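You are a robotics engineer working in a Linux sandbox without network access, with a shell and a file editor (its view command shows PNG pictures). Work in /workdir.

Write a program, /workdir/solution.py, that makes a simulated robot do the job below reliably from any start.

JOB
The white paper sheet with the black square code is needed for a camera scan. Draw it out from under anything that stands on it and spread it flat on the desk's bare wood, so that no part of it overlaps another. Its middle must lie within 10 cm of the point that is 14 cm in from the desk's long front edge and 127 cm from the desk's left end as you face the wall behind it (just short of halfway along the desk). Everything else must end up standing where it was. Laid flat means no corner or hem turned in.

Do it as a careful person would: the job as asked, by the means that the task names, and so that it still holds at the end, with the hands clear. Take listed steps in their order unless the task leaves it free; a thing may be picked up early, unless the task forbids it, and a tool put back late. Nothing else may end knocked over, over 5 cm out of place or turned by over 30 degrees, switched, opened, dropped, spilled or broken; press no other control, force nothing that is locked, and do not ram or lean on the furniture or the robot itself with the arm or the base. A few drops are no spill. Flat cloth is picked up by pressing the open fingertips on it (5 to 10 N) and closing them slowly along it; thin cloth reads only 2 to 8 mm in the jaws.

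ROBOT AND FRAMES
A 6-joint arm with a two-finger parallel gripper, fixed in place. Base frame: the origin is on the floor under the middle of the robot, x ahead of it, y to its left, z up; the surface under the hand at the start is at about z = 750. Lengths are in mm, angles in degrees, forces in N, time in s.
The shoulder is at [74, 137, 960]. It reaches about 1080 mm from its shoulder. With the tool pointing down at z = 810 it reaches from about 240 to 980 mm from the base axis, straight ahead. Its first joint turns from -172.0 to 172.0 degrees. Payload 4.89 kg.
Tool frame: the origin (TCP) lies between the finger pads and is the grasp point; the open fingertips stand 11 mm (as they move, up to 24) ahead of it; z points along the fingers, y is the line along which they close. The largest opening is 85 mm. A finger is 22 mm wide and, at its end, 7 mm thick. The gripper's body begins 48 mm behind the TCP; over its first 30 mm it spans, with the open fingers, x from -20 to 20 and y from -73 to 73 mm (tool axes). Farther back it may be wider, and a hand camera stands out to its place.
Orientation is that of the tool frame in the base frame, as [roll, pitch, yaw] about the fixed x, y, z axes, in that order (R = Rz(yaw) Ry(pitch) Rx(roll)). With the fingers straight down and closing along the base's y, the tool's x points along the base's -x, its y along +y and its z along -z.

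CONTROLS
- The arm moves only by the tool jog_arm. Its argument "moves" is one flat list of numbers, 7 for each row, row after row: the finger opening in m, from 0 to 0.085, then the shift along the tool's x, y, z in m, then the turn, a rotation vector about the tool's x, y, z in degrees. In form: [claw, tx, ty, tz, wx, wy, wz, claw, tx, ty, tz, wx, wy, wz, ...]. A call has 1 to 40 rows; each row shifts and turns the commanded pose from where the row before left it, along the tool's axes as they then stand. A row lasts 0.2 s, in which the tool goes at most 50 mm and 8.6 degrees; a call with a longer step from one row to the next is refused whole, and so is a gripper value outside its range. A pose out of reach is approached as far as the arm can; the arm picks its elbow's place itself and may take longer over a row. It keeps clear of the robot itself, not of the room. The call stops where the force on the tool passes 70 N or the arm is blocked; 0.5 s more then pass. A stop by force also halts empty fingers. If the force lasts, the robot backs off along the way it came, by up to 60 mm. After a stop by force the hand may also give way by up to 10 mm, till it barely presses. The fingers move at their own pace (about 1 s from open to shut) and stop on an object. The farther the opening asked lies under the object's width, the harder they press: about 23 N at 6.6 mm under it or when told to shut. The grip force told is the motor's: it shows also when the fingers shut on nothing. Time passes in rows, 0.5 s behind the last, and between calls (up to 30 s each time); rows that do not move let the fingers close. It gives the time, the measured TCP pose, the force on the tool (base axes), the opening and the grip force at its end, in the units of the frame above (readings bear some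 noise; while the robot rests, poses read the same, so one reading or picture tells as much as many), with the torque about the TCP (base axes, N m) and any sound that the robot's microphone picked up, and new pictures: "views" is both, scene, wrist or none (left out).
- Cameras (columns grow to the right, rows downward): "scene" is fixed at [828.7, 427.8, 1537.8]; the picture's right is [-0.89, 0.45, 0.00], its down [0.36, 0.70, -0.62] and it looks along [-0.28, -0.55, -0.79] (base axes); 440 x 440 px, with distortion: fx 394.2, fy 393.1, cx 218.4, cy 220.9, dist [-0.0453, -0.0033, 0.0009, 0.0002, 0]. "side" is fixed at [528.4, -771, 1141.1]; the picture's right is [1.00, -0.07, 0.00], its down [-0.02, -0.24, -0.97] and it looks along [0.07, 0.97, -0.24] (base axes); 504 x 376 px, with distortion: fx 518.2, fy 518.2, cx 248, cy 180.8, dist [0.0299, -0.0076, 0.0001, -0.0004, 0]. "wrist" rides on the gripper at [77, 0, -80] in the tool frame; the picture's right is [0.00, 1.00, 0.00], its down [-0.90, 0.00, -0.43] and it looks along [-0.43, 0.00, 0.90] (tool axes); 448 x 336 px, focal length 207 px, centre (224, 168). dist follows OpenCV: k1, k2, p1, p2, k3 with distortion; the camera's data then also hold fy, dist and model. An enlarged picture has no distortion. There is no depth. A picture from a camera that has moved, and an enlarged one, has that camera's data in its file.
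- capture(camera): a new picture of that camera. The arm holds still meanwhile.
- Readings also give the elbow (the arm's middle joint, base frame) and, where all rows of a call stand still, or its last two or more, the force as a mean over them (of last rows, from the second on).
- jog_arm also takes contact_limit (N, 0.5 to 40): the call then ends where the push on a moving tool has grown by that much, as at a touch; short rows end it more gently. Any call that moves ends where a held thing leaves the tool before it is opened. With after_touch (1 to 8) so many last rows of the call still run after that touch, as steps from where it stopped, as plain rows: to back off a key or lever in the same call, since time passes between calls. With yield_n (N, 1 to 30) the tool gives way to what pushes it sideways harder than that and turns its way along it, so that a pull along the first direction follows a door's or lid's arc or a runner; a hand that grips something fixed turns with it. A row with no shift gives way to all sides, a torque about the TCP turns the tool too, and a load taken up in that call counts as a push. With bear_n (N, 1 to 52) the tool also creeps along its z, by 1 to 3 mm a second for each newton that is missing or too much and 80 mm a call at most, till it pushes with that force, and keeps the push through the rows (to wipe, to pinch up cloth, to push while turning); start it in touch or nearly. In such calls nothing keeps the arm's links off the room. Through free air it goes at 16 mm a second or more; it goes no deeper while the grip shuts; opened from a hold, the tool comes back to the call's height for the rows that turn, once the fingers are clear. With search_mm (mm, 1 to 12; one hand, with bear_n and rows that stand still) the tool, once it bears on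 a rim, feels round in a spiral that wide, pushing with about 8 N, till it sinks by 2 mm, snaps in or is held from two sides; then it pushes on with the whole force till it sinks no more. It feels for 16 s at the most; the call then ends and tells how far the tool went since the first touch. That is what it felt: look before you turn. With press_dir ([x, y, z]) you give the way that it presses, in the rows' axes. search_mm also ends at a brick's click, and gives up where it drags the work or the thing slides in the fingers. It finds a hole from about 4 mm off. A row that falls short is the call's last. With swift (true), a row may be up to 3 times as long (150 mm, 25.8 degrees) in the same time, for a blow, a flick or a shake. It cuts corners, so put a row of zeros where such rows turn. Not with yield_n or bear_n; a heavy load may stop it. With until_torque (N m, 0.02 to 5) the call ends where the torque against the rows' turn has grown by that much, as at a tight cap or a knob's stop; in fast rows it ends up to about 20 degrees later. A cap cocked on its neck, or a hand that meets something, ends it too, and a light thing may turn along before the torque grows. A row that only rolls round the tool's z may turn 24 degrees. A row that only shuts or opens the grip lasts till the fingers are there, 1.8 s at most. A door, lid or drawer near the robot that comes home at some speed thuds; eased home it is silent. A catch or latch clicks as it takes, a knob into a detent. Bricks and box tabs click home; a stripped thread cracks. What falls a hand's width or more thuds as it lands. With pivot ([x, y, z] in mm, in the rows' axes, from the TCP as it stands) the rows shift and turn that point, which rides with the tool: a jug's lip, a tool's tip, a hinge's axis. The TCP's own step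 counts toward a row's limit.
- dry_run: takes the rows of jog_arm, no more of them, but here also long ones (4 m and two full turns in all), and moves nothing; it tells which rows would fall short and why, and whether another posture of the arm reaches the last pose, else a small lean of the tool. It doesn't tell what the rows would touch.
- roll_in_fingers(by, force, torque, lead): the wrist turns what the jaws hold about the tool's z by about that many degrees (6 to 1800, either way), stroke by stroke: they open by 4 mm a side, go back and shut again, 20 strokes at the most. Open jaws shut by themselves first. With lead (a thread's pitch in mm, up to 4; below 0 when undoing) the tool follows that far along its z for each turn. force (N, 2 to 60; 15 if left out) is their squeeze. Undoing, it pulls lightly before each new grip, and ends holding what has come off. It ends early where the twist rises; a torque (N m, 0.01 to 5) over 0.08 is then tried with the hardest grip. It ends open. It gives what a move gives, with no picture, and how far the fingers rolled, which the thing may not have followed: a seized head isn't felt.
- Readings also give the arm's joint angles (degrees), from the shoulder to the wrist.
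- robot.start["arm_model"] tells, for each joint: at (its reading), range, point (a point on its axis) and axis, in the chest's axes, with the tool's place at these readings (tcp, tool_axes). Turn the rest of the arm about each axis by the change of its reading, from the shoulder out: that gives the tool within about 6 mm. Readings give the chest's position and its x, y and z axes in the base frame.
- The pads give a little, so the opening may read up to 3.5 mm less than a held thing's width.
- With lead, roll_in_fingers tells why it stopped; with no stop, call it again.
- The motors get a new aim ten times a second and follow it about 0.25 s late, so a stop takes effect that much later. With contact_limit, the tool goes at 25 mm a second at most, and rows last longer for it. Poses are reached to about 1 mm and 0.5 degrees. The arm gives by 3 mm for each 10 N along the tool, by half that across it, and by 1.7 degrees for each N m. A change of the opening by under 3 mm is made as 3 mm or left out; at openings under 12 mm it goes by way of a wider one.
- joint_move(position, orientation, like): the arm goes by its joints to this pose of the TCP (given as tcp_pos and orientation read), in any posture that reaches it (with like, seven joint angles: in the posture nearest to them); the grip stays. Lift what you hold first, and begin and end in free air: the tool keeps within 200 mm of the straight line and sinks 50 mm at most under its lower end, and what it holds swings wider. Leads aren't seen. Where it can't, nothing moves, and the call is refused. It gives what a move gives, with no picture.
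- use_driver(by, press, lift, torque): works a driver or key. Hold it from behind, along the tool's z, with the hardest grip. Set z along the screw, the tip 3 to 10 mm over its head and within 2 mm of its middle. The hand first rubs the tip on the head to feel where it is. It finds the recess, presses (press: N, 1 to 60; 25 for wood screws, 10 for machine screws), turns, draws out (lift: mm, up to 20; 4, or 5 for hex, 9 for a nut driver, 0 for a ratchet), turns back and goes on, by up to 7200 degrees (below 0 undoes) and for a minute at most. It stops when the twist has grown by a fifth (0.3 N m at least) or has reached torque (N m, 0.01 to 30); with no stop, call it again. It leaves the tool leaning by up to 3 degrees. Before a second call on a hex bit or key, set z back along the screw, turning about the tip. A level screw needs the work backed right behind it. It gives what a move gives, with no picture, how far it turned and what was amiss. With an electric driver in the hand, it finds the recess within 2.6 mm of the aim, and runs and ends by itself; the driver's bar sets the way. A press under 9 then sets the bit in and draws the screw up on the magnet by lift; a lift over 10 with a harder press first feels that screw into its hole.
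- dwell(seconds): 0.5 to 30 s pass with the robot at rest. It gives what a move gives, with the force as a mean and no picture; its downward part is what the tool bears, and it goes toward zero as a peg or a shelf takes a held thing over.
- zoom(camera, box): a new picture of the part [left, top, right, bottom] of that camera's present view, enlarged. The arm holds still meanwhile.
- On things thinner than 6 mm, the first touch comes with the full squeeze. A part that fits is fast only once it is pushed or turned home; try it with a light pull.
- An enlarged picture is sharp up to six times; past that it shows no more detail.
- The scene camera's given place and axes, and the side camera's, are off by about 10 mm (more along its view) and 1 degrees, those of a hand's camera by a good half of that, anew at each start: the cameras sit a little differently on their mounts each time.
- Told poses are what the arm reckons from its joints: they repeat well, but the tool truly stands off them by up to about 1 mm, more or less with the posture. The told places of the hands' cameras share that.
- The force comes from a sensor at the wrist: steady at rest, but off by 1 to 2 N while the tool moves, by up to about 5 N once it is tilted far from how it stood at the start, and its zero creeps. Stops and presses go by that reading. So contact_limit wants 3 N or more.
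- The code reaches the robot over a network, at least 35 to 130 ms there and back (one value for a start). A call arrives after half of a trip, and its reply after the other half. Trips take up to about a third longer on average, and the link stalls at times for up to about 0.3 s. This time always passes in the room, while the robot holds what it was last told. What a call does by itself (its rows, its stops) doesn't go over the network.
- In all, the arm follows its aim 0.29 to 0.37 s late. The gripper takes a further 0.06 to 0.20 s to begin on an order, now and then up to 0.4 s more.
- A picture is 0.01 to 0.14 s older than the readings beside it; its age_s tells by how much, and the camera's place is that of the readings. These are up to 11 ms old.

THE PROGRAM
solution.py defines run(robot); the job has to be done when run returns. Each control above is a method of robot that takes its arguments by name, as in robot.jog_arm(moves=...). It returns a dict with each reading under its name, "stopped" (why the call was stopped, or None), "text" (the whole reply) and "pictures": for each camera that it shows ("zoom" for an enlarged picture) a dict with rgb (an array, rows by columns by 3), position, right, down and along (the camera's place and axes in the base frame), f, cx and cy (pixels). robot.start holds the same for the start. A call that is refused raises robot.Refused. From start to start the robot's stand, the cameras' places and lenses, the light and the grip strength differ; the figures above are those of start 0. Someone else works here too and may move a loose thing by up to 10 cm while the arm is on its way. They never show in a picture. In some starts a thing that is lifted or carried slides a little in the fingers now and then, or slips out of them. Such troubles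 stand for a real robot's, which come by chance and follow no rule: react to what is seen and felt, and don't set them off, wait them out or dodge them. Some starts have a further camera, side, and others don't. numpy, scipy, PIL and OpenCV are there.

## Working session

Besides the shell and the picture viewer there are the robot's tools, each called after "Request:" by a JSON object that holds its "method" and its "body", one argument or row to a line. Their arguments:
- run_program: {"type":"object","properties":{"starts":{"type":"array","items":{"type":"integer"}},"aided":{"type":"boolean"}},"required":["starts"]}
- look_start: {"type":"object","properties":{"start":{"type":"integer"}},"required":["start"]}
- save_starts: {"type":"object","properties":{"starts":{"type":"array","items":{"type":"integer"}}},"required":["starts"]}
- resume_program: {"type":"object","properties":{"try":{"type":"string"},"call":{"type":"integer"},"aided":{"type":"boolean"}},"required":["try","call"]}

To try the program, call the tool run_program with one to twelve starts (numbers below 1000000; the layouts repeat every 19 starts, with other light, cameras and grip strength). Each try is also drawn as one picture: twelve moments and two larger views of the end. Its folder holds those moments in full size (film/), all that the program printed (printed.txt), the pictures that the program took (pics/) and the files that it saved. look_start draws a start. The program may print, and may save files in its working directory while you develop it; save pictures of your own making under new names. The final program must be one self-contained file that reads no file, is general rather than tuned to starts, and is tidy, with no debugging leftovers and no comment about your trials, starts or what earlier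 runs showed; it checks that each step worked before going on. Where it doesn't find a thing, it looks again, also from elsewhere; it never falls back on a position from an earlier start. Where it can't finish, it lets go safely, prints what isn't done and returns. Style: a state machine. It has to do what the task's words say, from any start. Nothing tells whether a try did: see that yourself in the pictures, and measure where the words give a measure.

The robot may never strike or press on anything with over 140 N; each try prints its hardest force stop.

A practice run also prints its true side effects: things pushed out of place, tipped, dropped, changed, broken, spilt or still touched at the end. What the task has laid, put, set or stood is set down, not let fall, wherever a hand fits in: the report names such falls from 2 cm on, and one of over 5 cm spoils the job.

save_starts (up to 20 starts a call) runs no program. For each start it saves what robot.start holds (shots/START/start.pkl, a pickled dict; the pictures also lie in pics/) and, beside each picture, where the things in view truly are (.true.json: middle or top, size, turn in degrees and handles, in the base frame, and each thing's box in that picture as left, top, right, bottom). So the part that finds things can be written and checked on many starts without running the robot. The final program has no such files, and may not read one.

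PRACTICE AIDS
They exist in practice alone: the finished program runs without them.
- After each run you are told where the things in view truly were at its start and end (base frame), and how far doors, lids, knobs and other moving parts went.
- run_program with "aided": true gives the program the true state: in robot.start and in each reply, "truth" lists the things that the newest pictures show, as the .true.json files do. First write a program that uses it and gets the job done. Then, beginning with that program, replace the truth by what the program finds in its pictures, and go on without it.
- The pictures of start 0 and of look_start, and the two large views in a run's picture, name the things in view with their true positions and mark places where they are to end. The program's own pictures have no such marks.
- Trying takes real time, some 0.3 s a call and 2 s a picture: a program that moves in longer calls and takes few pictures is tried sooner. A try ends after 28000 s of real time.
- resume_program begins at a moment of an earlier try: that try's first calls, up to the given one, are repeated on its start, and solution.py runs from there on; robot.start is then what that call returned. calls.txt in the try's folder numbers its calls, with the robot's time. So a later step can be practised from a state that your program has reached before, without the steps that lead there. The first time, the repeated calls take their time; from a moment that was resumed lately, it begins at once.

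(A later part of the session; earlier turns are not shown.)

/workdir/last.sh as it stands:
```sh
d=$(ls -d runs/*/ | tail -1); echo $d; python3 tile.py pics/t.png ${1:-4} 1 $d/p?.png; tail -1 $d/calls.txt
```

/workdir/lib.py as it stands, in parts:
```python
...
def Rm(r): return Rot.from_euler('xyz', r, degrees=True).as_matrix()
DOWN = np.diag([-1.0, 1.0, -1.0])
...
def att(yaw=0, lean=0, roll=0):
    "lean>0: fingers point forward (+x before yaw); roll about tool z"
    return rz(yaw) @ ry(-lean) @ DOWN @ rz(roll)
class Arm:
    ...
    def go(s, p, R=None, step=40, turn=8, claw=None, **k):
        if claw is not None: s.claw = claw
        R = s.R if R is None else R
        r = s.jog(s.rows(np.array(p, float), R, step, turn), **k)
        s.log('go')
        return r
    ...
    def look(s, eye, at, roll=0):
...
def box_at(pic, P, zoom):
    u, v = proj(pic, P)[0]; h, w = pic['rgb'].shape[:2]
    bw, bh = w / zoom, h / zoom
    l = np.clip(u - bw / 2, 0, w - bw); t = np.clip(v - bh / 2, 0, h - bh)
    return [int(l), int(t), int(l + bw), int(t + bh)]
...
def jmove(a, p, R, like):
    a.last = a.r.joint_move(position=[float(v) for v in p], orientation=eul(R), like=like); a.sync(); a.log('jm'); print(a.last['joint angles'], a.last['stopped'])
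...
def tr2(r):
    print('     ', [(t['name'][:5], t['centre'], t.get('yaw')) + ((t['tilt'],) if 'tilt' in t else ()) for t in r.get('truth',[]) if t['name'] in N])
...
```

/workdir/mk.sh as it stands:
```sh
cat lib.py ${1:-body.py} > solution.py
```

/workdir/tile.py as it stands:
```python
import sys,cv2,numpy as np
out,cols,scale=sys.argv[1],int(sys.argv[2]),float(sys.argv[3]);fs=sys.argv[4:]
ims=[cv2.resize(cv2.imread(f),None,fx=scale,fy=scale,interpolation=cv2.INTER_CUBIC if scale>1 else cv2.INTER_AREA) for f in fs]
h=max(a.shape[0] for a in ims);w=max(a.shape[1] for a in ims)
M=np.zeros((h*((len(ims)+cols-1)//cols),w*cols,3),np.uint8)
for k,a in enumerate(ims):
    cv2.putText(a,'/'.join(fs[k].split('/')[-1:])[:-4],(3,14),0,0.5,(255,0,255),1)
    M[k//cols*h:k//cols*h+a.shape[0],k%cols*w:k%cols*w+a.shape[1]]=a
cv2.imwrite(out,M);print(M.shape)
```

```bash
cd /workdir && sh last.sh 3;  head -18 $(ls -d runs/*/ | tail -1)/printed.txt | cut -c1-220
```

```text
runs/018_start0/
(1008, 1344, 3)
114 186.6 s jog_arm
go 132.8 [739.2, 29.0, 800.3] [-179.8, -0.3, 164.5] F [0.0, -0.1, -0.5] M [0.01, 0.0, -0.02] op 0.0 17.0
STOP stopped in row 8: the force on the tool changed by as much as was asked; the commanded pose now lies on the row's line, as far along as the tool got
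go 135.0 [740.3, 29.7, 774.6] [-179.8, -0.3, 164.5] F [0.0, -0.5, 1.1] M [0.06, 0.03, -0.02] op 0.0 16.3
grip 136.4 [740.5, 29.7, 774.5] [-179.8, -0.2, 164.5] F [-3.1, 0.1, 11.3] M [0.03, 0.04, -0.01] op 0.0 17.0
 139.3 [707.4, 9.7, 774.4] [179.9, 0.4, 165.0] F [3.5, 2.1, 10.1] M [0.02, 0.07, 0.01] op 0.0 16.7
      [('marke', [769.0, 37.0, 752.0], None), ('aisle', [856.0, -106.0, 857.0], None), ('phone', [704.0, -250.0, 825.0], -93.0, 77), ('video', [927.0, 168.0, 793.0], -100.0, 73), ('red j', [988.0, 64.0, 754.0], None), ('
   T marker sheet {'centre': [769.0, 37.0, 752.0], 'top_z': 754.0, 'own_corners': [[759.0, 219.0, 753.0], [601.0, -32.0, 752.0], [779.0, -144.0, 753.0], [937.0, 107.0, 753.0]], 'lies_open': 1.0}
 142.9 [659.9, -15.4, 774.5] [-179.9, 0.2, 165.5] F [3.0, 1.4, 10.4] M [0.02, 0.04, 0.0] op 0.0 16.1
      [('marke', [721.0, 12.0, 751.0], None), ('aisle', [856.0, -106.0, 857.0], None), ('phone', [704.0, -250.0, 825.0], -93.0, 77), ('video', [921.0, 169.0, 793.0], -104.0, 73), ('red j', [988.0, 64.0, 754.0], None), ('
   T marker sheet {'centre': [721.0, 12.0, 751.0], 'top_z': 754.0, 'own_corners': [[712.0, 193.0, 750.0], [553.0, -57.0, 751.0], [730.0, -170.0, 750.0], [890.0, 81.0, 753.0]], 'lies_open': 1.0}
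 146.9 [610.3, -50.2, 774.7] [179.7, -0.1, 179.9] F [3.4, 1.9, 11.1] M [-0.04, 0.0, -0.01] op 0.0 16.9
      [('marke', [663.0, -8.0, 751.0], None), ('phone', [704.0, -250.0, 825.0], -93.0, 77), ('aisle', [856.0, -106.0, 857.0], None), ('video', [921.0, 169.0, 793.0], -104.0, 73), ('red j', [988.0, 64.0, 754.0], None), ('
   T marker sheet {'centre': [663.0, -8.0, 751.0], 'top_z': 755.0, 'own_corners': [[609.0, 165.0, 750.0], [517.0, -117.0, 751.0], [717.0, -182.0, 750.0], [808.0, 101.0, 755.0]], 'lies_open': 1.0}
 150.7 [561.5, -80.6, 774.6] [-179.8, 0.1, -161.6] F [2.8, 1.3, 8.7] M [0.03, 0.04, -0.01] op 0.0 16.6
      [('marke', [598.0, -24.0, 750.0], None), ('phone', [704.0, -250.0, 825.0], -93.0, 77), ('aisle', [856.0, -106.0, 857.0], None), ('video', [921.0, 169.0, 793.0], -104.0, 73)]
   T marker sheet {'centre': [598.0, -24.0, 750.0], 'top_z': 753.0, 'own_corners': [[492.0, 124.0, 750.0], [494.0, -173.0, 751.0], [704.0, -172.0, 750.0], [702.0, 125.0, 750.0]], 'lies_open': 1.0}
go 151.7 [559.9, -80.6, 799.8] [-179.8, -0.2, -161.6] F [0.2, -0.1, -0.9] M [0.02, 0.05, 0.0] op 0.0 16.9
go 153.8 [560.7, -19.8, 1050.6] [179.8, 4.8, -179.9] F [0.0, 0.1, -0.5] M [-0.03, 0.0, -0.02] op 84.7 0.1
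```

View /workdir/pics/t.png

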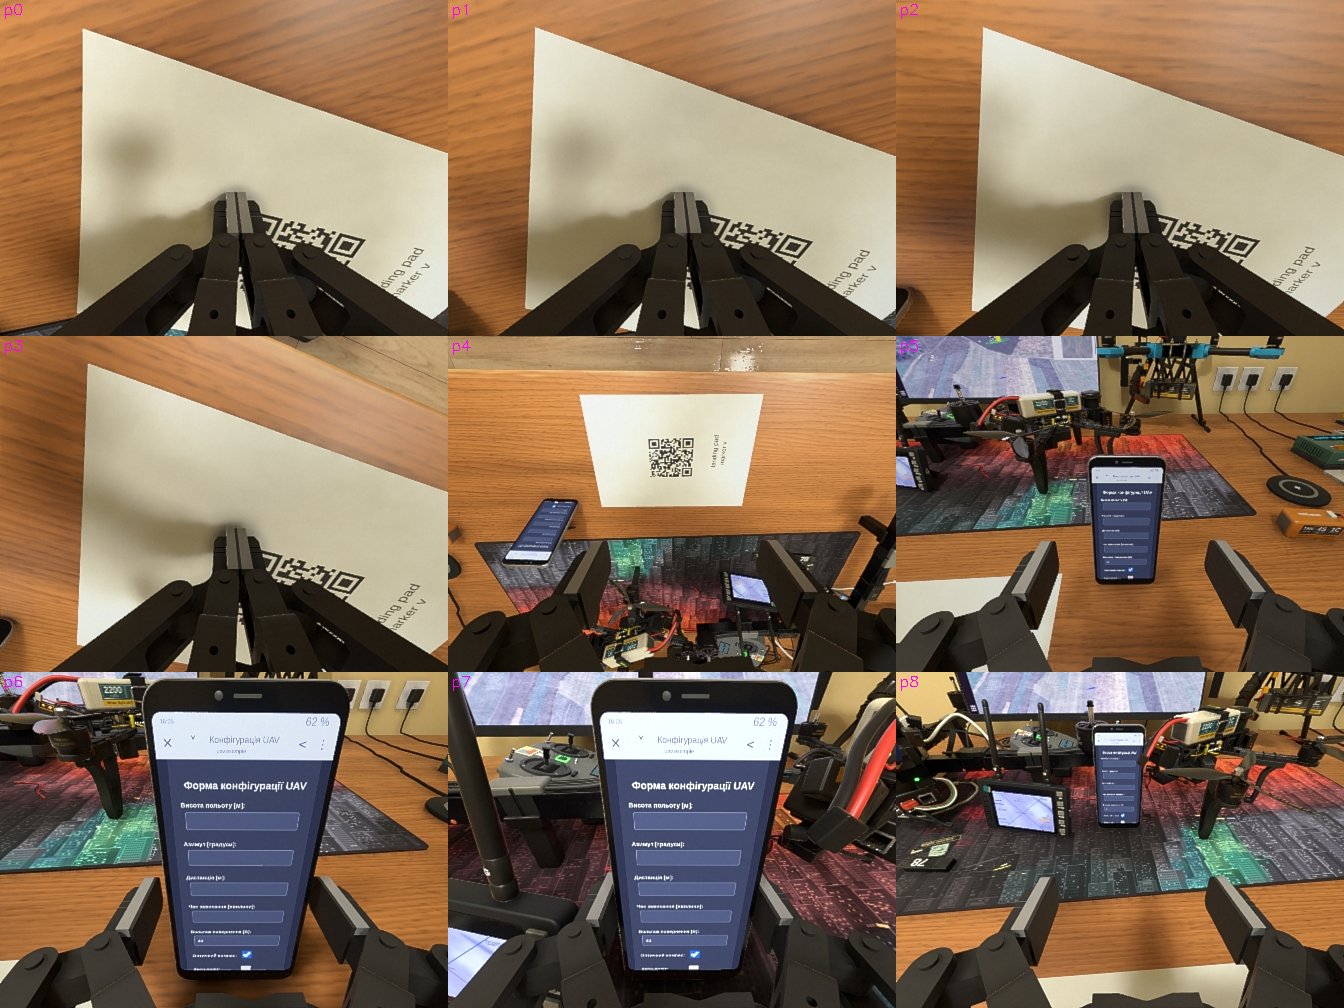

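```bash
cd /workdir && python3 tile.py pics/t.png 4 1 runs/003_start0/e0.png runs/003_start0/e1.png runs/003_start0/v0.png runs/003_start0/v1.png runs/003_start0/v2.png runs/003_start0/v3.png runs/003_start0/v4.png runs/003_start0/v4z.png; python3 - <<'E'
import pickle,numpy as np,glob
from lib import *
for s in range(19):
    st=pickle.load(open(f'shots/{s}/start.pkl','rb'))
    w=st['pictures']['wrist']; R=Rm(st['orientation'])
    print(s, st['tcp_pos'], st['orientation'], w['rgb'].shape, {k:(np.round(v,3).tolist() if not isinstance(v,str) else v) for k,v in w.items() if k in('f','fy','cx','cy','dist','model')}, (R.T@(w['position']-st['tcp_pos'])).round(1), (R.T@w['along']).round(3), (R.T@w['right']).round(3), list(st['pictures']))
print(w.keys(), st.keys())
E
python3 tile.py pics/t2.png 5 0.8 $(for s in $(seq 0 18); do echo shots/$s/pics/000_wrist.png; done)
```

```text
(672, 1792, 3)
0 [630.4, 76.2, 1025.4] [180.0, 0.0, 179.8] (336, 448, 3) {'f': 207.0, 'cx': 224.0, 'cy': 168.0} [ 77.8  -0.3 -79.4] [-0.43  -0.001  0.903] [-0.     1.     0.001] ['scene', 'wrist', 'side']
1 [355.4, -295.4, 1021.8] [180.0, 0.0, 180.0] (336, 448, 3) {'f': 207.0, 'cx': 224.0, 'cy': 168.0} [ 77.3   0.4 -79.5] [-0.431 -0.001  0.902] [0.001 1.    0.002] ['scene', 'wrist', 'side']
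2 [385.5, -229.2, 1033.7] [-180.0, 0.0, 180.0] (336, 448, 3) {'f': 207.0, 'cx': 224.0, 'cy': 168.0} [ 76.6  -0.5 -79.8] [-0.433 -0.001  0.902] [-0.001  1.     0.001] ['scene', 'wrist', 'side']
3 [470.4, -153.7, 985.8] [180.0, 0.0, 180.0] (336, 448, 3) {'f': 207.0, 'cx': 224.0, 'cy': 168.0} [ 77.3  -0.3 -79.8] [-0.431 -0.001  0.902] [-0.001  1.     0.001] ['scene', 'wrist', 'side']
4 [563.2, 51.1, 1062.6] [179.9, -0.1, 180.0] (336, 448, 3) {'f': 207.0, 'cx': 224.0, 'cy': 168.0} [ 77.5   0.2 -79.8] [-0.428 -0.001  0.904] [0.001 1.    0.001] ['scene', 'wrist', 'side']
5 [444.4, -38.9, 1042.7] [-179.9, 0.1, 180.0] (336, 448, 3) {'f': 207.0, 'cx': 224.0, 'cy': 168.0} [ 76.8   0.7 -79.3] [-0.428 -0.001  0.904] [0.    1.    0.001] ['scene', 'wrist', 'side']
6 [437.3, -327.0, 1039.1] [-180.0, 0.0, 180.0] (336, 448, 3) {'f': 207.0, 'cx': 224.0, 'cy': 168.0} [ 76.1  -0.1 -76.1] [-0.43   0.001  0.903] [ 0.002  1.    -0.001] ['scene', 'wrist', 'side']
7 [542.7, 140.1, 1009.6] [179.9, 0.0, 179.9] (336, 448, 3) {'f': 207.0, 'cx': 224.0, 'cy': 168.0} [ 77.1  -1.  -79.7] [-0.429  0.     0.903] [-0.  1. -0.] ['scene', 'wrist', 'side']
8 [624.2, 131.1, 1005.1] [-180.0, 0.0, -180.0] (336, 448, 3) {'f': 207.0, 'cx': 224.0, 'cy': 168.0} [ 77.9   0.1 -79.8] [-0.429 -0.     0.903] [-0.001  1.    -0.   ] ['scene', 'wrist', 'side']
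9 [521.9, 205.9, 1002.2] [-180.0, 0.1, 180.0] (336, 448, 3) {'f': 207.0, 'cx': 224.0, 'cy': 168.0} [ 76.9  -0.5 -79.7] [-0.432 -0.     0.902] [0. 1. 0.] ['scene', 'wrist', 'side']
10 [468.9, -404.7, 1076.8] [180.0, 0.0, -180.0] (336, 448, 3) {'f': 207.0, 'cx': 224.0, 'cy': 168.0} [ 76.2   0.4 -79.6] [-0.43  -0.     0.903] [0. 1. 0.] ['scene', 'wrist', 'side']
11 [585.5, 271.4, 1054.9] [-180.0, 0.0, 179.9] (336, 448, 3) {'f': 207.0, 'cx': 224.0, 'cy': 168.0} [ 77.2   1.1 -79.7] [-0.43  -0.002  0.903] [-0.001  1.     0.002] ['scene', 'wrist', 'side']
12 [636.0, -66.0, 988.2] [180.0, 0.0, -180.0] (336, 448, 3) {'f': 207.0, 'cx': 224.0, 'cy': 168.0} [ 76.6   0.5 -79.5] [-0.432  0.002  0.902] [ 0.001  1.    -0.001] ['scene', 'wrist', 'side']
13 [442.7, -105.5, 1069.9] [-180.0, 0.0, -180.0] (336, 448, 3) {'f': 207.0, 'cx': 224.0, 'cy': 168.0} [ 76.7   0.4 -79.4] [-0.431 -0.     0.902] [-0.  1.  0.] ['scene', 'wrist', 'side']
14 [508.7, 235.1, 987.7] [180.0, -0.1, -180.0] (336, 448, 3) {'f': 207.0, 'cx': 224.0, 'cy': 168.0} [ 77.3  -0.2 -79.4] [-0.431 -0.001  0.902] [-0.001  1.     0.001] ['scene', 'wrist', 'side']
15 [523.1, 201.2, 1053.9] [180.0, 0.0, 179.9] (336, 448, 3) {'f': 207.0, 'cx': 224.0, 'cy': 168.0} [ 77.2  -0.7 -79.6] [-0.43   0.001  0.903] [ 0.     1.    -0.001] ['scene', 'wrist', 'side']
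16 [490.4, -394.6, 985.3] [-180.0, 0.0, 179.9] (336, 448, 3) {'f': 207.0, 'cx': 224.0, 'cy': 168.0} [ 76.2  -0.2 -79.6] [-0.431 -0.001  0.903] [-0.  1.  0.] ['scene', 'wrist', 'side']
17 [503.5, -340.6, 985.9] [-180.0, 0.0, -180.0] (336, 448, 3) {'f': 207.0, 'cx': 224.0, 'cy': 168.0} [ 77.2   0.8 -79.9] [-0.431  0.     0.902] [-0.     1.    -0.001] ['scene', 'wrist', 'side']
18 [539.1, 152.2, 1001.2] [179.9, -0.1, 179.9] (336, 448, 3) {'f': 207.0, 'cx': 224.0, 'cy': 168.0} [ 76.6   0.3 -79.6] [-0.431  0.003  0.903] [ 0.002  1.    -0.003] ['scene', 'wrist', 'side']
dict_keys(['position', 'right', 'down', 'along', 'f', 'cx', 'cy', 'age_s', 'rgb']) dict_keys(['stopped', 'text', 'time', 'tcp_pos', 'orientation', 'contact_force', 'moment', 'opening', 'finger_force', 'joint angles', 'elbow', 'chest position', 'chest axes', 'pictures', 'arm_model'])
(1076, 1790, 3)
```

View /workdir/pics/t.png

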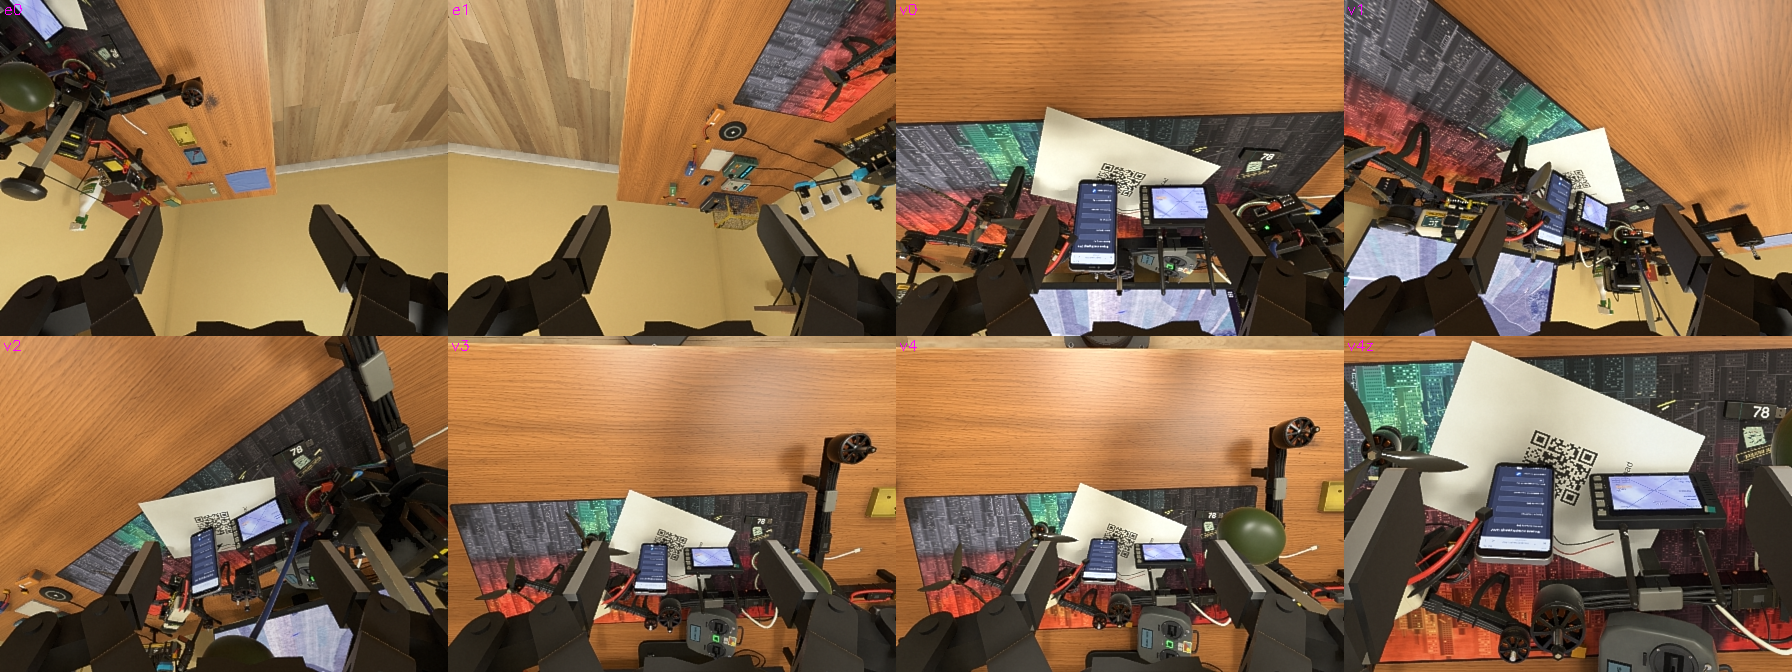

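View /workdir/pics/t2.png

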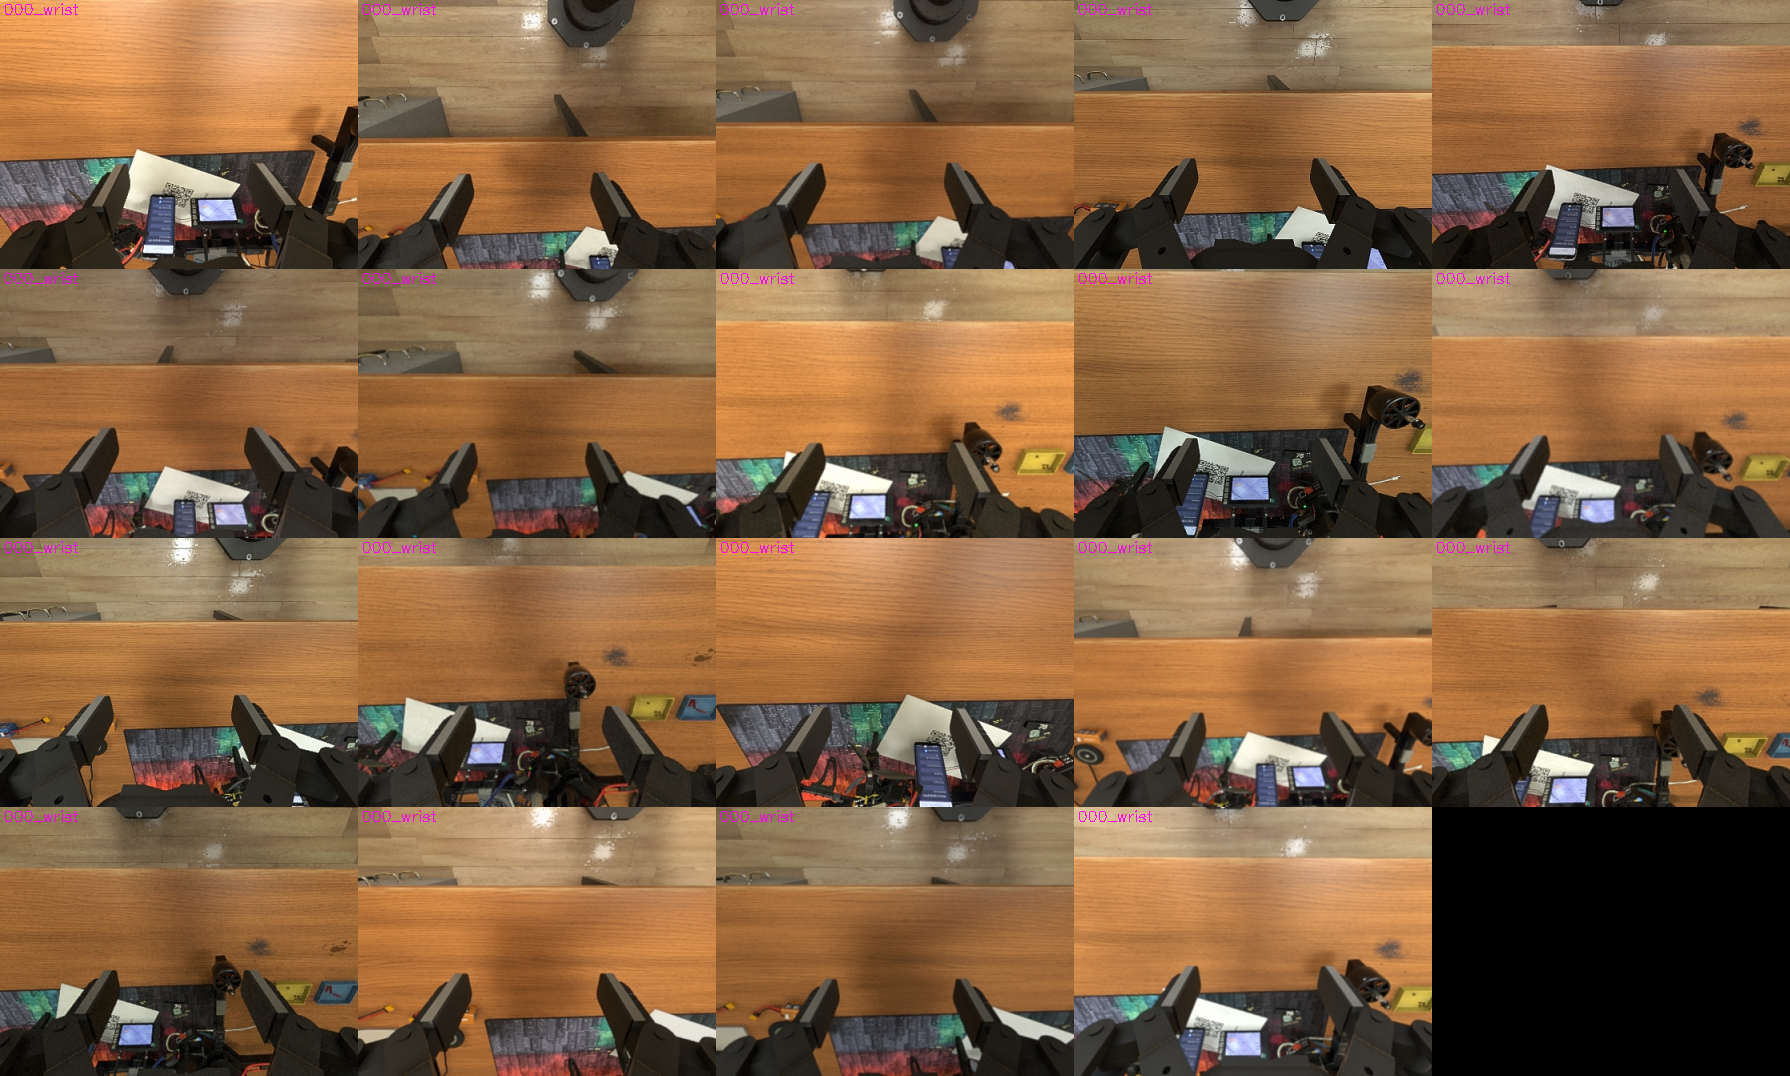

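```bash
cd /workdir && cat >> lib.py <<'E'
def truth_of(r, name):
    for t in r.get('truth', []):
        if t['name'] == name: return t
def keep(a, name, at=None, zoom=1):
    if at is None: r = a.r.capture(camera='wrist'); pic = r['pictures']['wrist']
    else:
        C = a.R @ np.c_[[0,1,0],[-0.9027,0,-0.4303],[-0.4303,0,0.9027]]
        nom = dict(position=a.p + a.R @ [77,0,-80], right=C[:,0], down=C[:,1], along=C[:,2], f=207, cx=224, cy=168, rgb=np.zeros((336,448)))
        r = a.r.zoom(camera='wrist', box=box_at(nom, np.array(at,float), zoom)); pic = r['pictures']['zoom']
    pic = dict(pic); pic['truth'] = r.get('truth', []); pic['tcp'] = a.p; pic['R'] = a.R
    pickle.dump(pic, open(name + '.pkl', 'wb')); cv2.imwrite(name + '.png', pic['rgb'][:, :, ::-1])
    return r
E
cat > body.py <<'E'
def run(robot):
    a = Arm(robot)
    a.go([470,-50,1100], att(0,12), claw=85)
    r = keep(a,'s0')
    S = np.array(truth_of(r,'marker sheet')['centre'])
    p,R = a.look(np.array([480,S[1]+40,1300.]), [600,1200,750]); a.go(p,R); keep(a,'s1'); keep(a,'s2',[600,1200,750],3)
    Q = S+[-40,0,0]
    for i,(eye,roll) in enumerate([((-300,-40,330),0),((-230,-240,300),-35),((-330,0,250),45),((-190,-70,400),0)]):
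        p,R = a.look(S+eye, Q+[40,0,0], roll); a.go(p,R); print(a.last['joint angles']); keep(a,'c%d'%i,Q,2)
    a.go([480,S[1]-143,1050], DOWN)
    jmove(a,[620,S[1]-143,1000], att(0,60,180), [-20,0,0,130,10,-90,0]); keep(a,'f0',Q,2)
    a.go(S+[-217,-33,127], att(-3,72,180)); r=keep(a,'f1',S+[0,30,50],1.6); tr2(r)
    ph = truth_of(r,'phone'); G = np.array(ph['centre'])+[-4,0.3,-18]; R=att(ph['yaw']+90,78,180)
    a.go(G-R[:,2]*110,R); r=keep(a,'f2',ph['centre'],1.4); tr2(r)
    a.go(G-R[:,2]*45,R,step=15); r=keep(a,'f3'); tr2(r)
E
sh mk.sh
```

```text
(no output)
```

Request:
{"method": "run_program", "body": {
  "starts": [0,1,2,3,4,6,9,11,12,13,15,18],
  "aided": true
}}

```text
start 0: the program ran to its end; ended at 30 s after 22 calls; force stops 0; side effects: none; picture: runs/019_start0/film.png
truly, at the start (base frame, mm): marker sheet middle [917.0, 63.0, 753.0], its own corners [[877.0, 240.0, 753.0], [763.0, -34.0, 753.0], [957.0, -115.0, 753.0], [1071.0, 159.0, 754.0]], 100% lying open; desk front strip top [600.0, -320.0, 750.0], turned -90.0 degrees; lock nut middle [857.0, -106.0, 877.0], turned -90.0 degrees; aisle side propeller middle [851.0, -90.0, 870.0], turned -90.0 degrees; aisle side small motor middle [857.0, -106.0, 857.0], turned to 0.0 degrees (shut 0.0, open 360.0); propeller nut middle [659.0, 397.0, 907.0], turned -90.0 degrees; aisle side heavy motor middle [659.0, 397.0, 860.0], turned to -0.0 degrees (shut 0.0, open 360.0); phone middle [930.0, 24.0, 828.0], turned -93.0 degrees; inner whip aerial middle [962.0, 131.0, 875.0], turned to -0.0 degrees (shut 0.0, open 75.0); outer whip aerial middle [961.0, 207.0, 877.0], turned to -0.0 degrees (shut 0.0, open 75.0); video receiver middle [938.0, 172.0, 793.0], turned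 -89.0 degrees; usb stick middle [844.0, 294.0, 758.0], turned -4.0 degrees; phone stand middle [965.0, 22.0, 784.0], turned to 44.0 degrees (shut 0.0, open 44.0); propeller nut middle [1035.0, 64.0, 911.0], turned -90.0 degrees; inner heavy motor middle [1035.0, 64.0, 864.0], turned to -0.0 degrees (shut 0.0, open 360.0); cream flight battery middle [984.0, -91.0, 881.0], turned -90.0 degrees
truly, at the end (base frame, mm): marker sheet middle [917.0, 63.0, 753.0], its own corners [[877.0, 240.0, 753.0], [763.0, -34.0, 753.0], [957.0, -115.0, 753.0], [1071.0, 159.0, 754.0]], 100% lying open; phone middle [930.0, 24.0, 828.0], turned -93.0 degrees; phone stand middle [965.0, 22.0, 784.0], turned to 44.0 degrees (shut 0.0, open 44.0); receiver band button middle [931.0, 110.0, 798.0], slid to -0.0 (shut 0.0, open 1.0); receiver search button middle [936.0, 110.0, 811.0], slid to -0.0 (shut 0.0, open 1.0); receiver channel button middle [927.0, 110.0, 784.0], slid to -0.0 (shut 0.0, open 1.0); receiver power button middle [940.0, 110.0, 825.0], slid to -0.0 (shut 0.0, open 1.0); receiver record button middle [923.0, 110.0, 771.0], slid to -0.0 (shut 0.0, open 1.0); desk mat middle [983.0, -28.0, 751.0], turned -88.0 degrees; aisle side small motor middle [857.0, -106.0, 857.0], turned to 0.0 degrees (shut 0.0, open 360.0); inner whip aerial middle [962.0, 131.0, 875.0], turned to -0.0 degrees (shut 0.0, open 75.0); aisle side propeller middle [851.0, -90.0, 870.0], turned -90.0 degrees; lock nut middle [857.0, -106.0, 877.0], turned -90.0 degrees; black jumper wire middle [1006.0, 76.0, 754.0]; video receiver middle [938.0, 172.0, 793.0], turned -89.0 degrees; red jumper wire middle [1017.0, 74.0, 754.0]
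truly, parts that move: aisle side small motor turns from 0 (shut) to 360 (open) degrees: 0 at the start, 0 to 0 on the way, 0 at the end; aisle side heavy motor turns from 0 (shut) to 360 (open) degrees: -0 at the start, -0 to -0 on the way, -0 at the end; inner whip aerial turns from 0 (shut) to 75 (open) degrees: -0 at the start, -0 to -0 on the way, -0 at the end; outer whip aerial turns from 0 (shut) to 75 (open) degrees: -0 at the start, -0 to -0 on the way, -0 at the end; phone stand turns from 0 (shut) to 44 (open) degrees: 44 at the start, 44 to 44 on the way, 44 at the end; inner heavy motor turns from 0 (shut) to 360 (open) degrees: -0 at the start, -0 to -0 on the way, -0 at the end; battery strap turns from 0 (shut) to 150 (open) degrees: -0 at the start, -0 to -0 on the way, -0 at the end; receiver power button slides from 0 (shut) to 1 (open) mm: -0 at the start, -0 to -0 on the way, -0 at the end
go 1.9 [469.1, -49.9, 1099.8] [-180.0, 12.1, 180.0] F [1.4, 0.2, 0.3] M [-0.05, 0.23, -0.01] op 85.1 0.0
go 5.0 [493.1, 211.6, 1284.5] [179.9, 37.9, -96.5] F [-1.2, 2.4, 1.2] M [-0.33, -0.13, -0.18] op 85.1 0.1
go 8.0 [713.1, 37.2, 1028.7] [179.8, 17.3, -172.3] F [1.2, 0.5, 1.2] M [-0.11, 0.24, -0.04] op 85.1 0.2
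[-10.7, 14.3, 0.0, 96.6, 127.3, 84.4, -17.6]
go 10.7 [740.7, -92.7, 1003.4] [-154.0, 15.1, -101.6] F [1.8, 1.9, 1.5] M [-0.29, 0.34, -0.13] op 85.1 0.0
[-26.0, 17.7, 0.0, 101.4, 142.0, 70.4, -96.9]
go 14.6 [685.5, 38.6, 959.7] [144.5, 14.5, 138.8] F [2.1, 1.7, 2.3] M [-0.31, 0.43, -0.07] op 85.1 0.1
[-19.6, 14.0, 0.0, 119.0, 160.1, 62.3, 23.7]
go 17.3 [800.8, 20.8, 1074.2] [179.8, 1.2, -159.5] F [-0.2, -0.1, 0.1] M [0.01, -0.01, -0.01] op 85.1 0.0
[-9.1, 33.1, 0.0, 57.1, 91.2, 89.3, -29.5]
go 20.0 [480.0, -79.6, 1048.5] [179.9, 0.3, 179.9] F [0.1, -0.3, -0.2] M [0.03, 0.02, -0.01] op 85.1 0.0
jm 23.9 [620.2, -80.3, 1000.0] [-179.7, -60.0, -0.2] F [6.2, 2.5, 2.6] M [-0.22, 0.8, -0.34] op 85.1 0.0
[-34.9, 5.9, 0.0, 111.5, -7.9, -60.2, -19.1] None
go 25.8 [699.9, 29.9, 879.7] [179.0, -72.1, -2.0] F [7.3, 2.7, 2.5] M [-0.16, 0.71, -0.45] op 85.1 0.0
      [('marke', [917.0, 63.0, 753.0], None), ('aisle', [857.0, -106.0, 857.0], None), ('phone', [930.0, 24.0, 828.0], -93.0, 77), ('video', [938.0, 172.0, 793.0], -89.0, 73)]
go 27.5 [818.8, 30.0, 832.8] [-179.8, -77.9, -3.1] F [7.4, 3.1, 2.5] M [-0.16, 0.64, -0.52] op 85.1 0.0
      [('marke', [917.0, 63.0, 753.0], None), ('phone', [930.0, 24.0, 828.0], -93.0, 77), ('aisle', [857.0, -106.0, 857.0], None), ('video', [938.0, 172.0, 793.0], -89.0, 73), ('black', [1006.0, 76.0, 754.0], None)]
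go 29.4 [881.4, 26.8, 819.6] [-179.8, -77.9, -3.1] F [7.6, 3.3, 2.6] M [-0.16, 0.64, -0.54] op 85.1 0.1
      [('marke', [917.0, 63.0, 753.0], None), ('phone', [930.0, 24.0, 828.0], -93.0, 77), ('aisle', [857.0, -106.0, 857.0], None), ('black', [1006.0, 76.0, 754.0], None), ('video', [938.0, 172.0, 793.0], -89.0, 73)]

start 1: the program ran to its end; ended at 28 s after 22 calls; force stops 0; side effects: none; picture: runs/019_start1/film.png
truly, at the start (base frame, mm): marker sheet middle [917.0, -37.0, 753.0], its own corners [[877.0, 140.0, 753.0], [763.0, -134.0, 753.0], [957.0, -215.0, 753.0], [1071.0, 60.0, 754.0]], 100% lying open; desk front strip top [600.0, -420.0, 750.0], turned -90.0 degrees
truly, at the end (base frame, mm): marker sheet middle [917.0, -37.0, 753.0], its own corners [[877.0, 140.0, 753.0], [763.0, -134.0, 753.0], [957.0, -215.0, 753.0], [1071.0, 60.0, 754.0]], 100% lying open; desk front strip top [600.0, -420.0, 750.0], turned -90.0 degrees; phone middle [930.0, -76.0, 828.0], turned -93.0 degrees; phone stand middle [965.0, -78.0, 784.0], turned to 44.0 degrees (shut 0.0, open 44.0); receiver band button middle [931.0, 10.0, 798.0], slid to -0.0 (shut 0.0, open 1.0); receiver search button middle [936.0, 10.0, 811.0], slid to -0.0 (shut 0.0, open 1.0); receiver channel button middle [927.0, 10.0, 784.0], slid to -0.0 (shut 0.0, open 1.0); receiver power button middle [940.0, 10.0, 825.0], slid to -0.0 (shut 0.0, open 1.0); receiver record button middle [923.0, 10.0, 771.0], slid to -0.0 (shut 0.0, open 1.0); desk mat middle [984.0, -128.0, 751.0], turned -88.0 degrees; aisle side small motor middle [857.0, -206.0, 857.0], turned to 0.0 degrees (shut 0.0, open 360.0); inner whip aerial middle [962.0, 31.0, 875.0], turned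 to -0.0 degrees (shut 0.0, open 75.0); aisle side propeller middle [851.0, -190.0, 870.0], turned -90.0 degrees; lock nut middle [857.0, -206.0, 877.0], turned -90.0 degrees; black jumper wire middle [1006.0, -23.0, 754.0]; red jumper wire middle [1017.0, -26.0, 754.0]
truly, parts that move: aisle side small motor turns from 0 (shut) to 360 (open) degrees: 0 at the start, 0 to 0 on the way, 0 at the end; inner whip aerial turns from 0 (shut) to 75 (open) degrees: -0 at the start, -0 to -0 on the way, -0 at the end; receiver power button slides from 0 (shut) to 1 (open) mm: -0 at the start, -0 to -0 on the way, -0 at the end; receiver channel button slides from 0 (shut) to 1 (open) mm: -0 at the start, -0 to -0 on the way, -0 at the end; outer whip aerial turns from 0 (shut) to 75 (open) degrees: -0 at the start, -0 to -0 on the way, -0 at the end; receiver record button slides from 0 (shut) to 1 (open) mm: -0 at the start, -0 to -0 on the way, -0 at the end; phone stand turns from 0 (shut) to 44 (open) degrees: 44 at the start, 44 to 44 on the way, 44 at the end; inner heavy motor turns from 0 (shut) to 360 (open) degrees: -0 at the start, -0 to -0 on the way, -0 at the end
go 2.3 [469.9, -49.0, 1099.1] [180.0, 11.9, 179.8] F [0.1, -0.5, 0.6] M [0.07, 0.04, 0.05] op 85.2 0.1
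go 5.5 [489.9, 112.7, 1288.7] [-179.6, 39.8, -95.2] F [-0.3, -3.3, 1.1] M [0.29, -0.05, 0.03] op 85.2 0.1
go 8.3 [712.1, -63.9, 1028.2] [179.6, 16.8, -172.4] F [-0.1, -0.6, 0.9] M [0.08, 0.03, 0.04] op 85.2 0.0
[-20.5, 14.7, 0.0, 95.7, 125.2, 81.9, -27.1]
go 10.8 [739.3, -193.8, 1003.9] [-153.6, 14.8, -101.3] F [-0.4, -0.9, 1.7] M [0.07, 0.07, 0.09] op 85.2 0.0
[-34.7, 20.5, 0.0, 96.6, 137.3, 67.3, -105.8]
go 14.5 [686.3, -60.9, 959.1] [144.5, 14.1, 138.3] F [-0.3, -2.5, 2.1] M [0.18, 0.15, 0.24] op 85.2 0.1
[-30.2, 14.8, 0.0, 116.3, 152.5, 58.1, 13.2]
go 17.0 [800.5, -79.1, 1076.0] [-179.9, 1.6, -159.4] F [0.1, 0.0, -0.2] M [0.0, 0.01, 0.02] op 85.2 0.1
[-16.8, 33.5, 0.0, 56.4, 91.2, 89.1, -37.4]
go 19.6 [479.8, -179.4, 1049.7] [179.8, 0.4, 179.9] F [0.2, 0.2, 0.1] M [-0.04, 0.03, 0.02] op 85.2 0.0
jm 23.2 [620.3, -179.7, 1000.3] [179.9, -59.9, 0.0] F [-0.9, -1.2, 3.3] M [0.1, 0.4, 0.23] op 85.2 0.1
[-46.9, 11.7, 0.0, 105.3, -13.2, -50.9, -28.2] None
go 24.9 [699.0, -70.1, 880.0] [-179.9, -71.9, -3.0] F [-1.8, -1.4, 3.6] M [0.12, 0.44, 0.29] op 85.2 0.1
      [('marke', [917.0, -37.0, 753.0], None), ('aisle', [857.0, -206.0, 857.0], None), ('phone', [930.0, -76.0, 828.0], -93.0, 77), ('video', [938.0, 72.0, 793.0], -89.0, 73)]
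go 26.4 [819.8, -69.9, 832.5] [-178.8, -78.0, -4.1] F [-2.0, -1.8, 3.6] M [0.09, 0.47, 0.35] op 85.2 0.1
      [('marke', [917.0, -37.0, 753.0], None), ('phone', [930.0, -76.0, 828.0], -93.0, 77), ('aisle', [857.0, -206.0, 857.0], None), ('video', [938.0, 72.0, 793.0], -89.0, 73), ('black', [1006.0, -23.0, 754.0], None)]
go 28.1 [881.5, -73.7, 820.5] [178.8, -78.2, -1.7] F [-2.0, -1.7, 3.5] M [0.1, 0.48, 0.33] op 85.2 0.0
      [('marke', [917.0, -37.0, 753.0], None), ('phone', [930.0, -76.0, 828.0], -93.0, 77), ('aisle', [857.0, -206.0, 857.0], None), ('black', [1006.0, -23.0, 754.0], None), ('red j', [1017.0, -26.0, 754.0], None)]

start 2: the program ran to its end; ended at 28 s after 22 calls; force stops 0; side effects: none; picture: runs/019_start2/film.png
truly, at the start (base frame, mm): marker sheet middle [917.0, 13.0, 753.0], its own corners [[877.0, 190.0, 753.0], [763.0, -84.0, 753.0], [957.0, -165.0, 753.0], [1071.0, 110.0, 754.0]], 100% lying open; desk front strip top [600.0, -370.0, 750.0], turned -90.0 degrees
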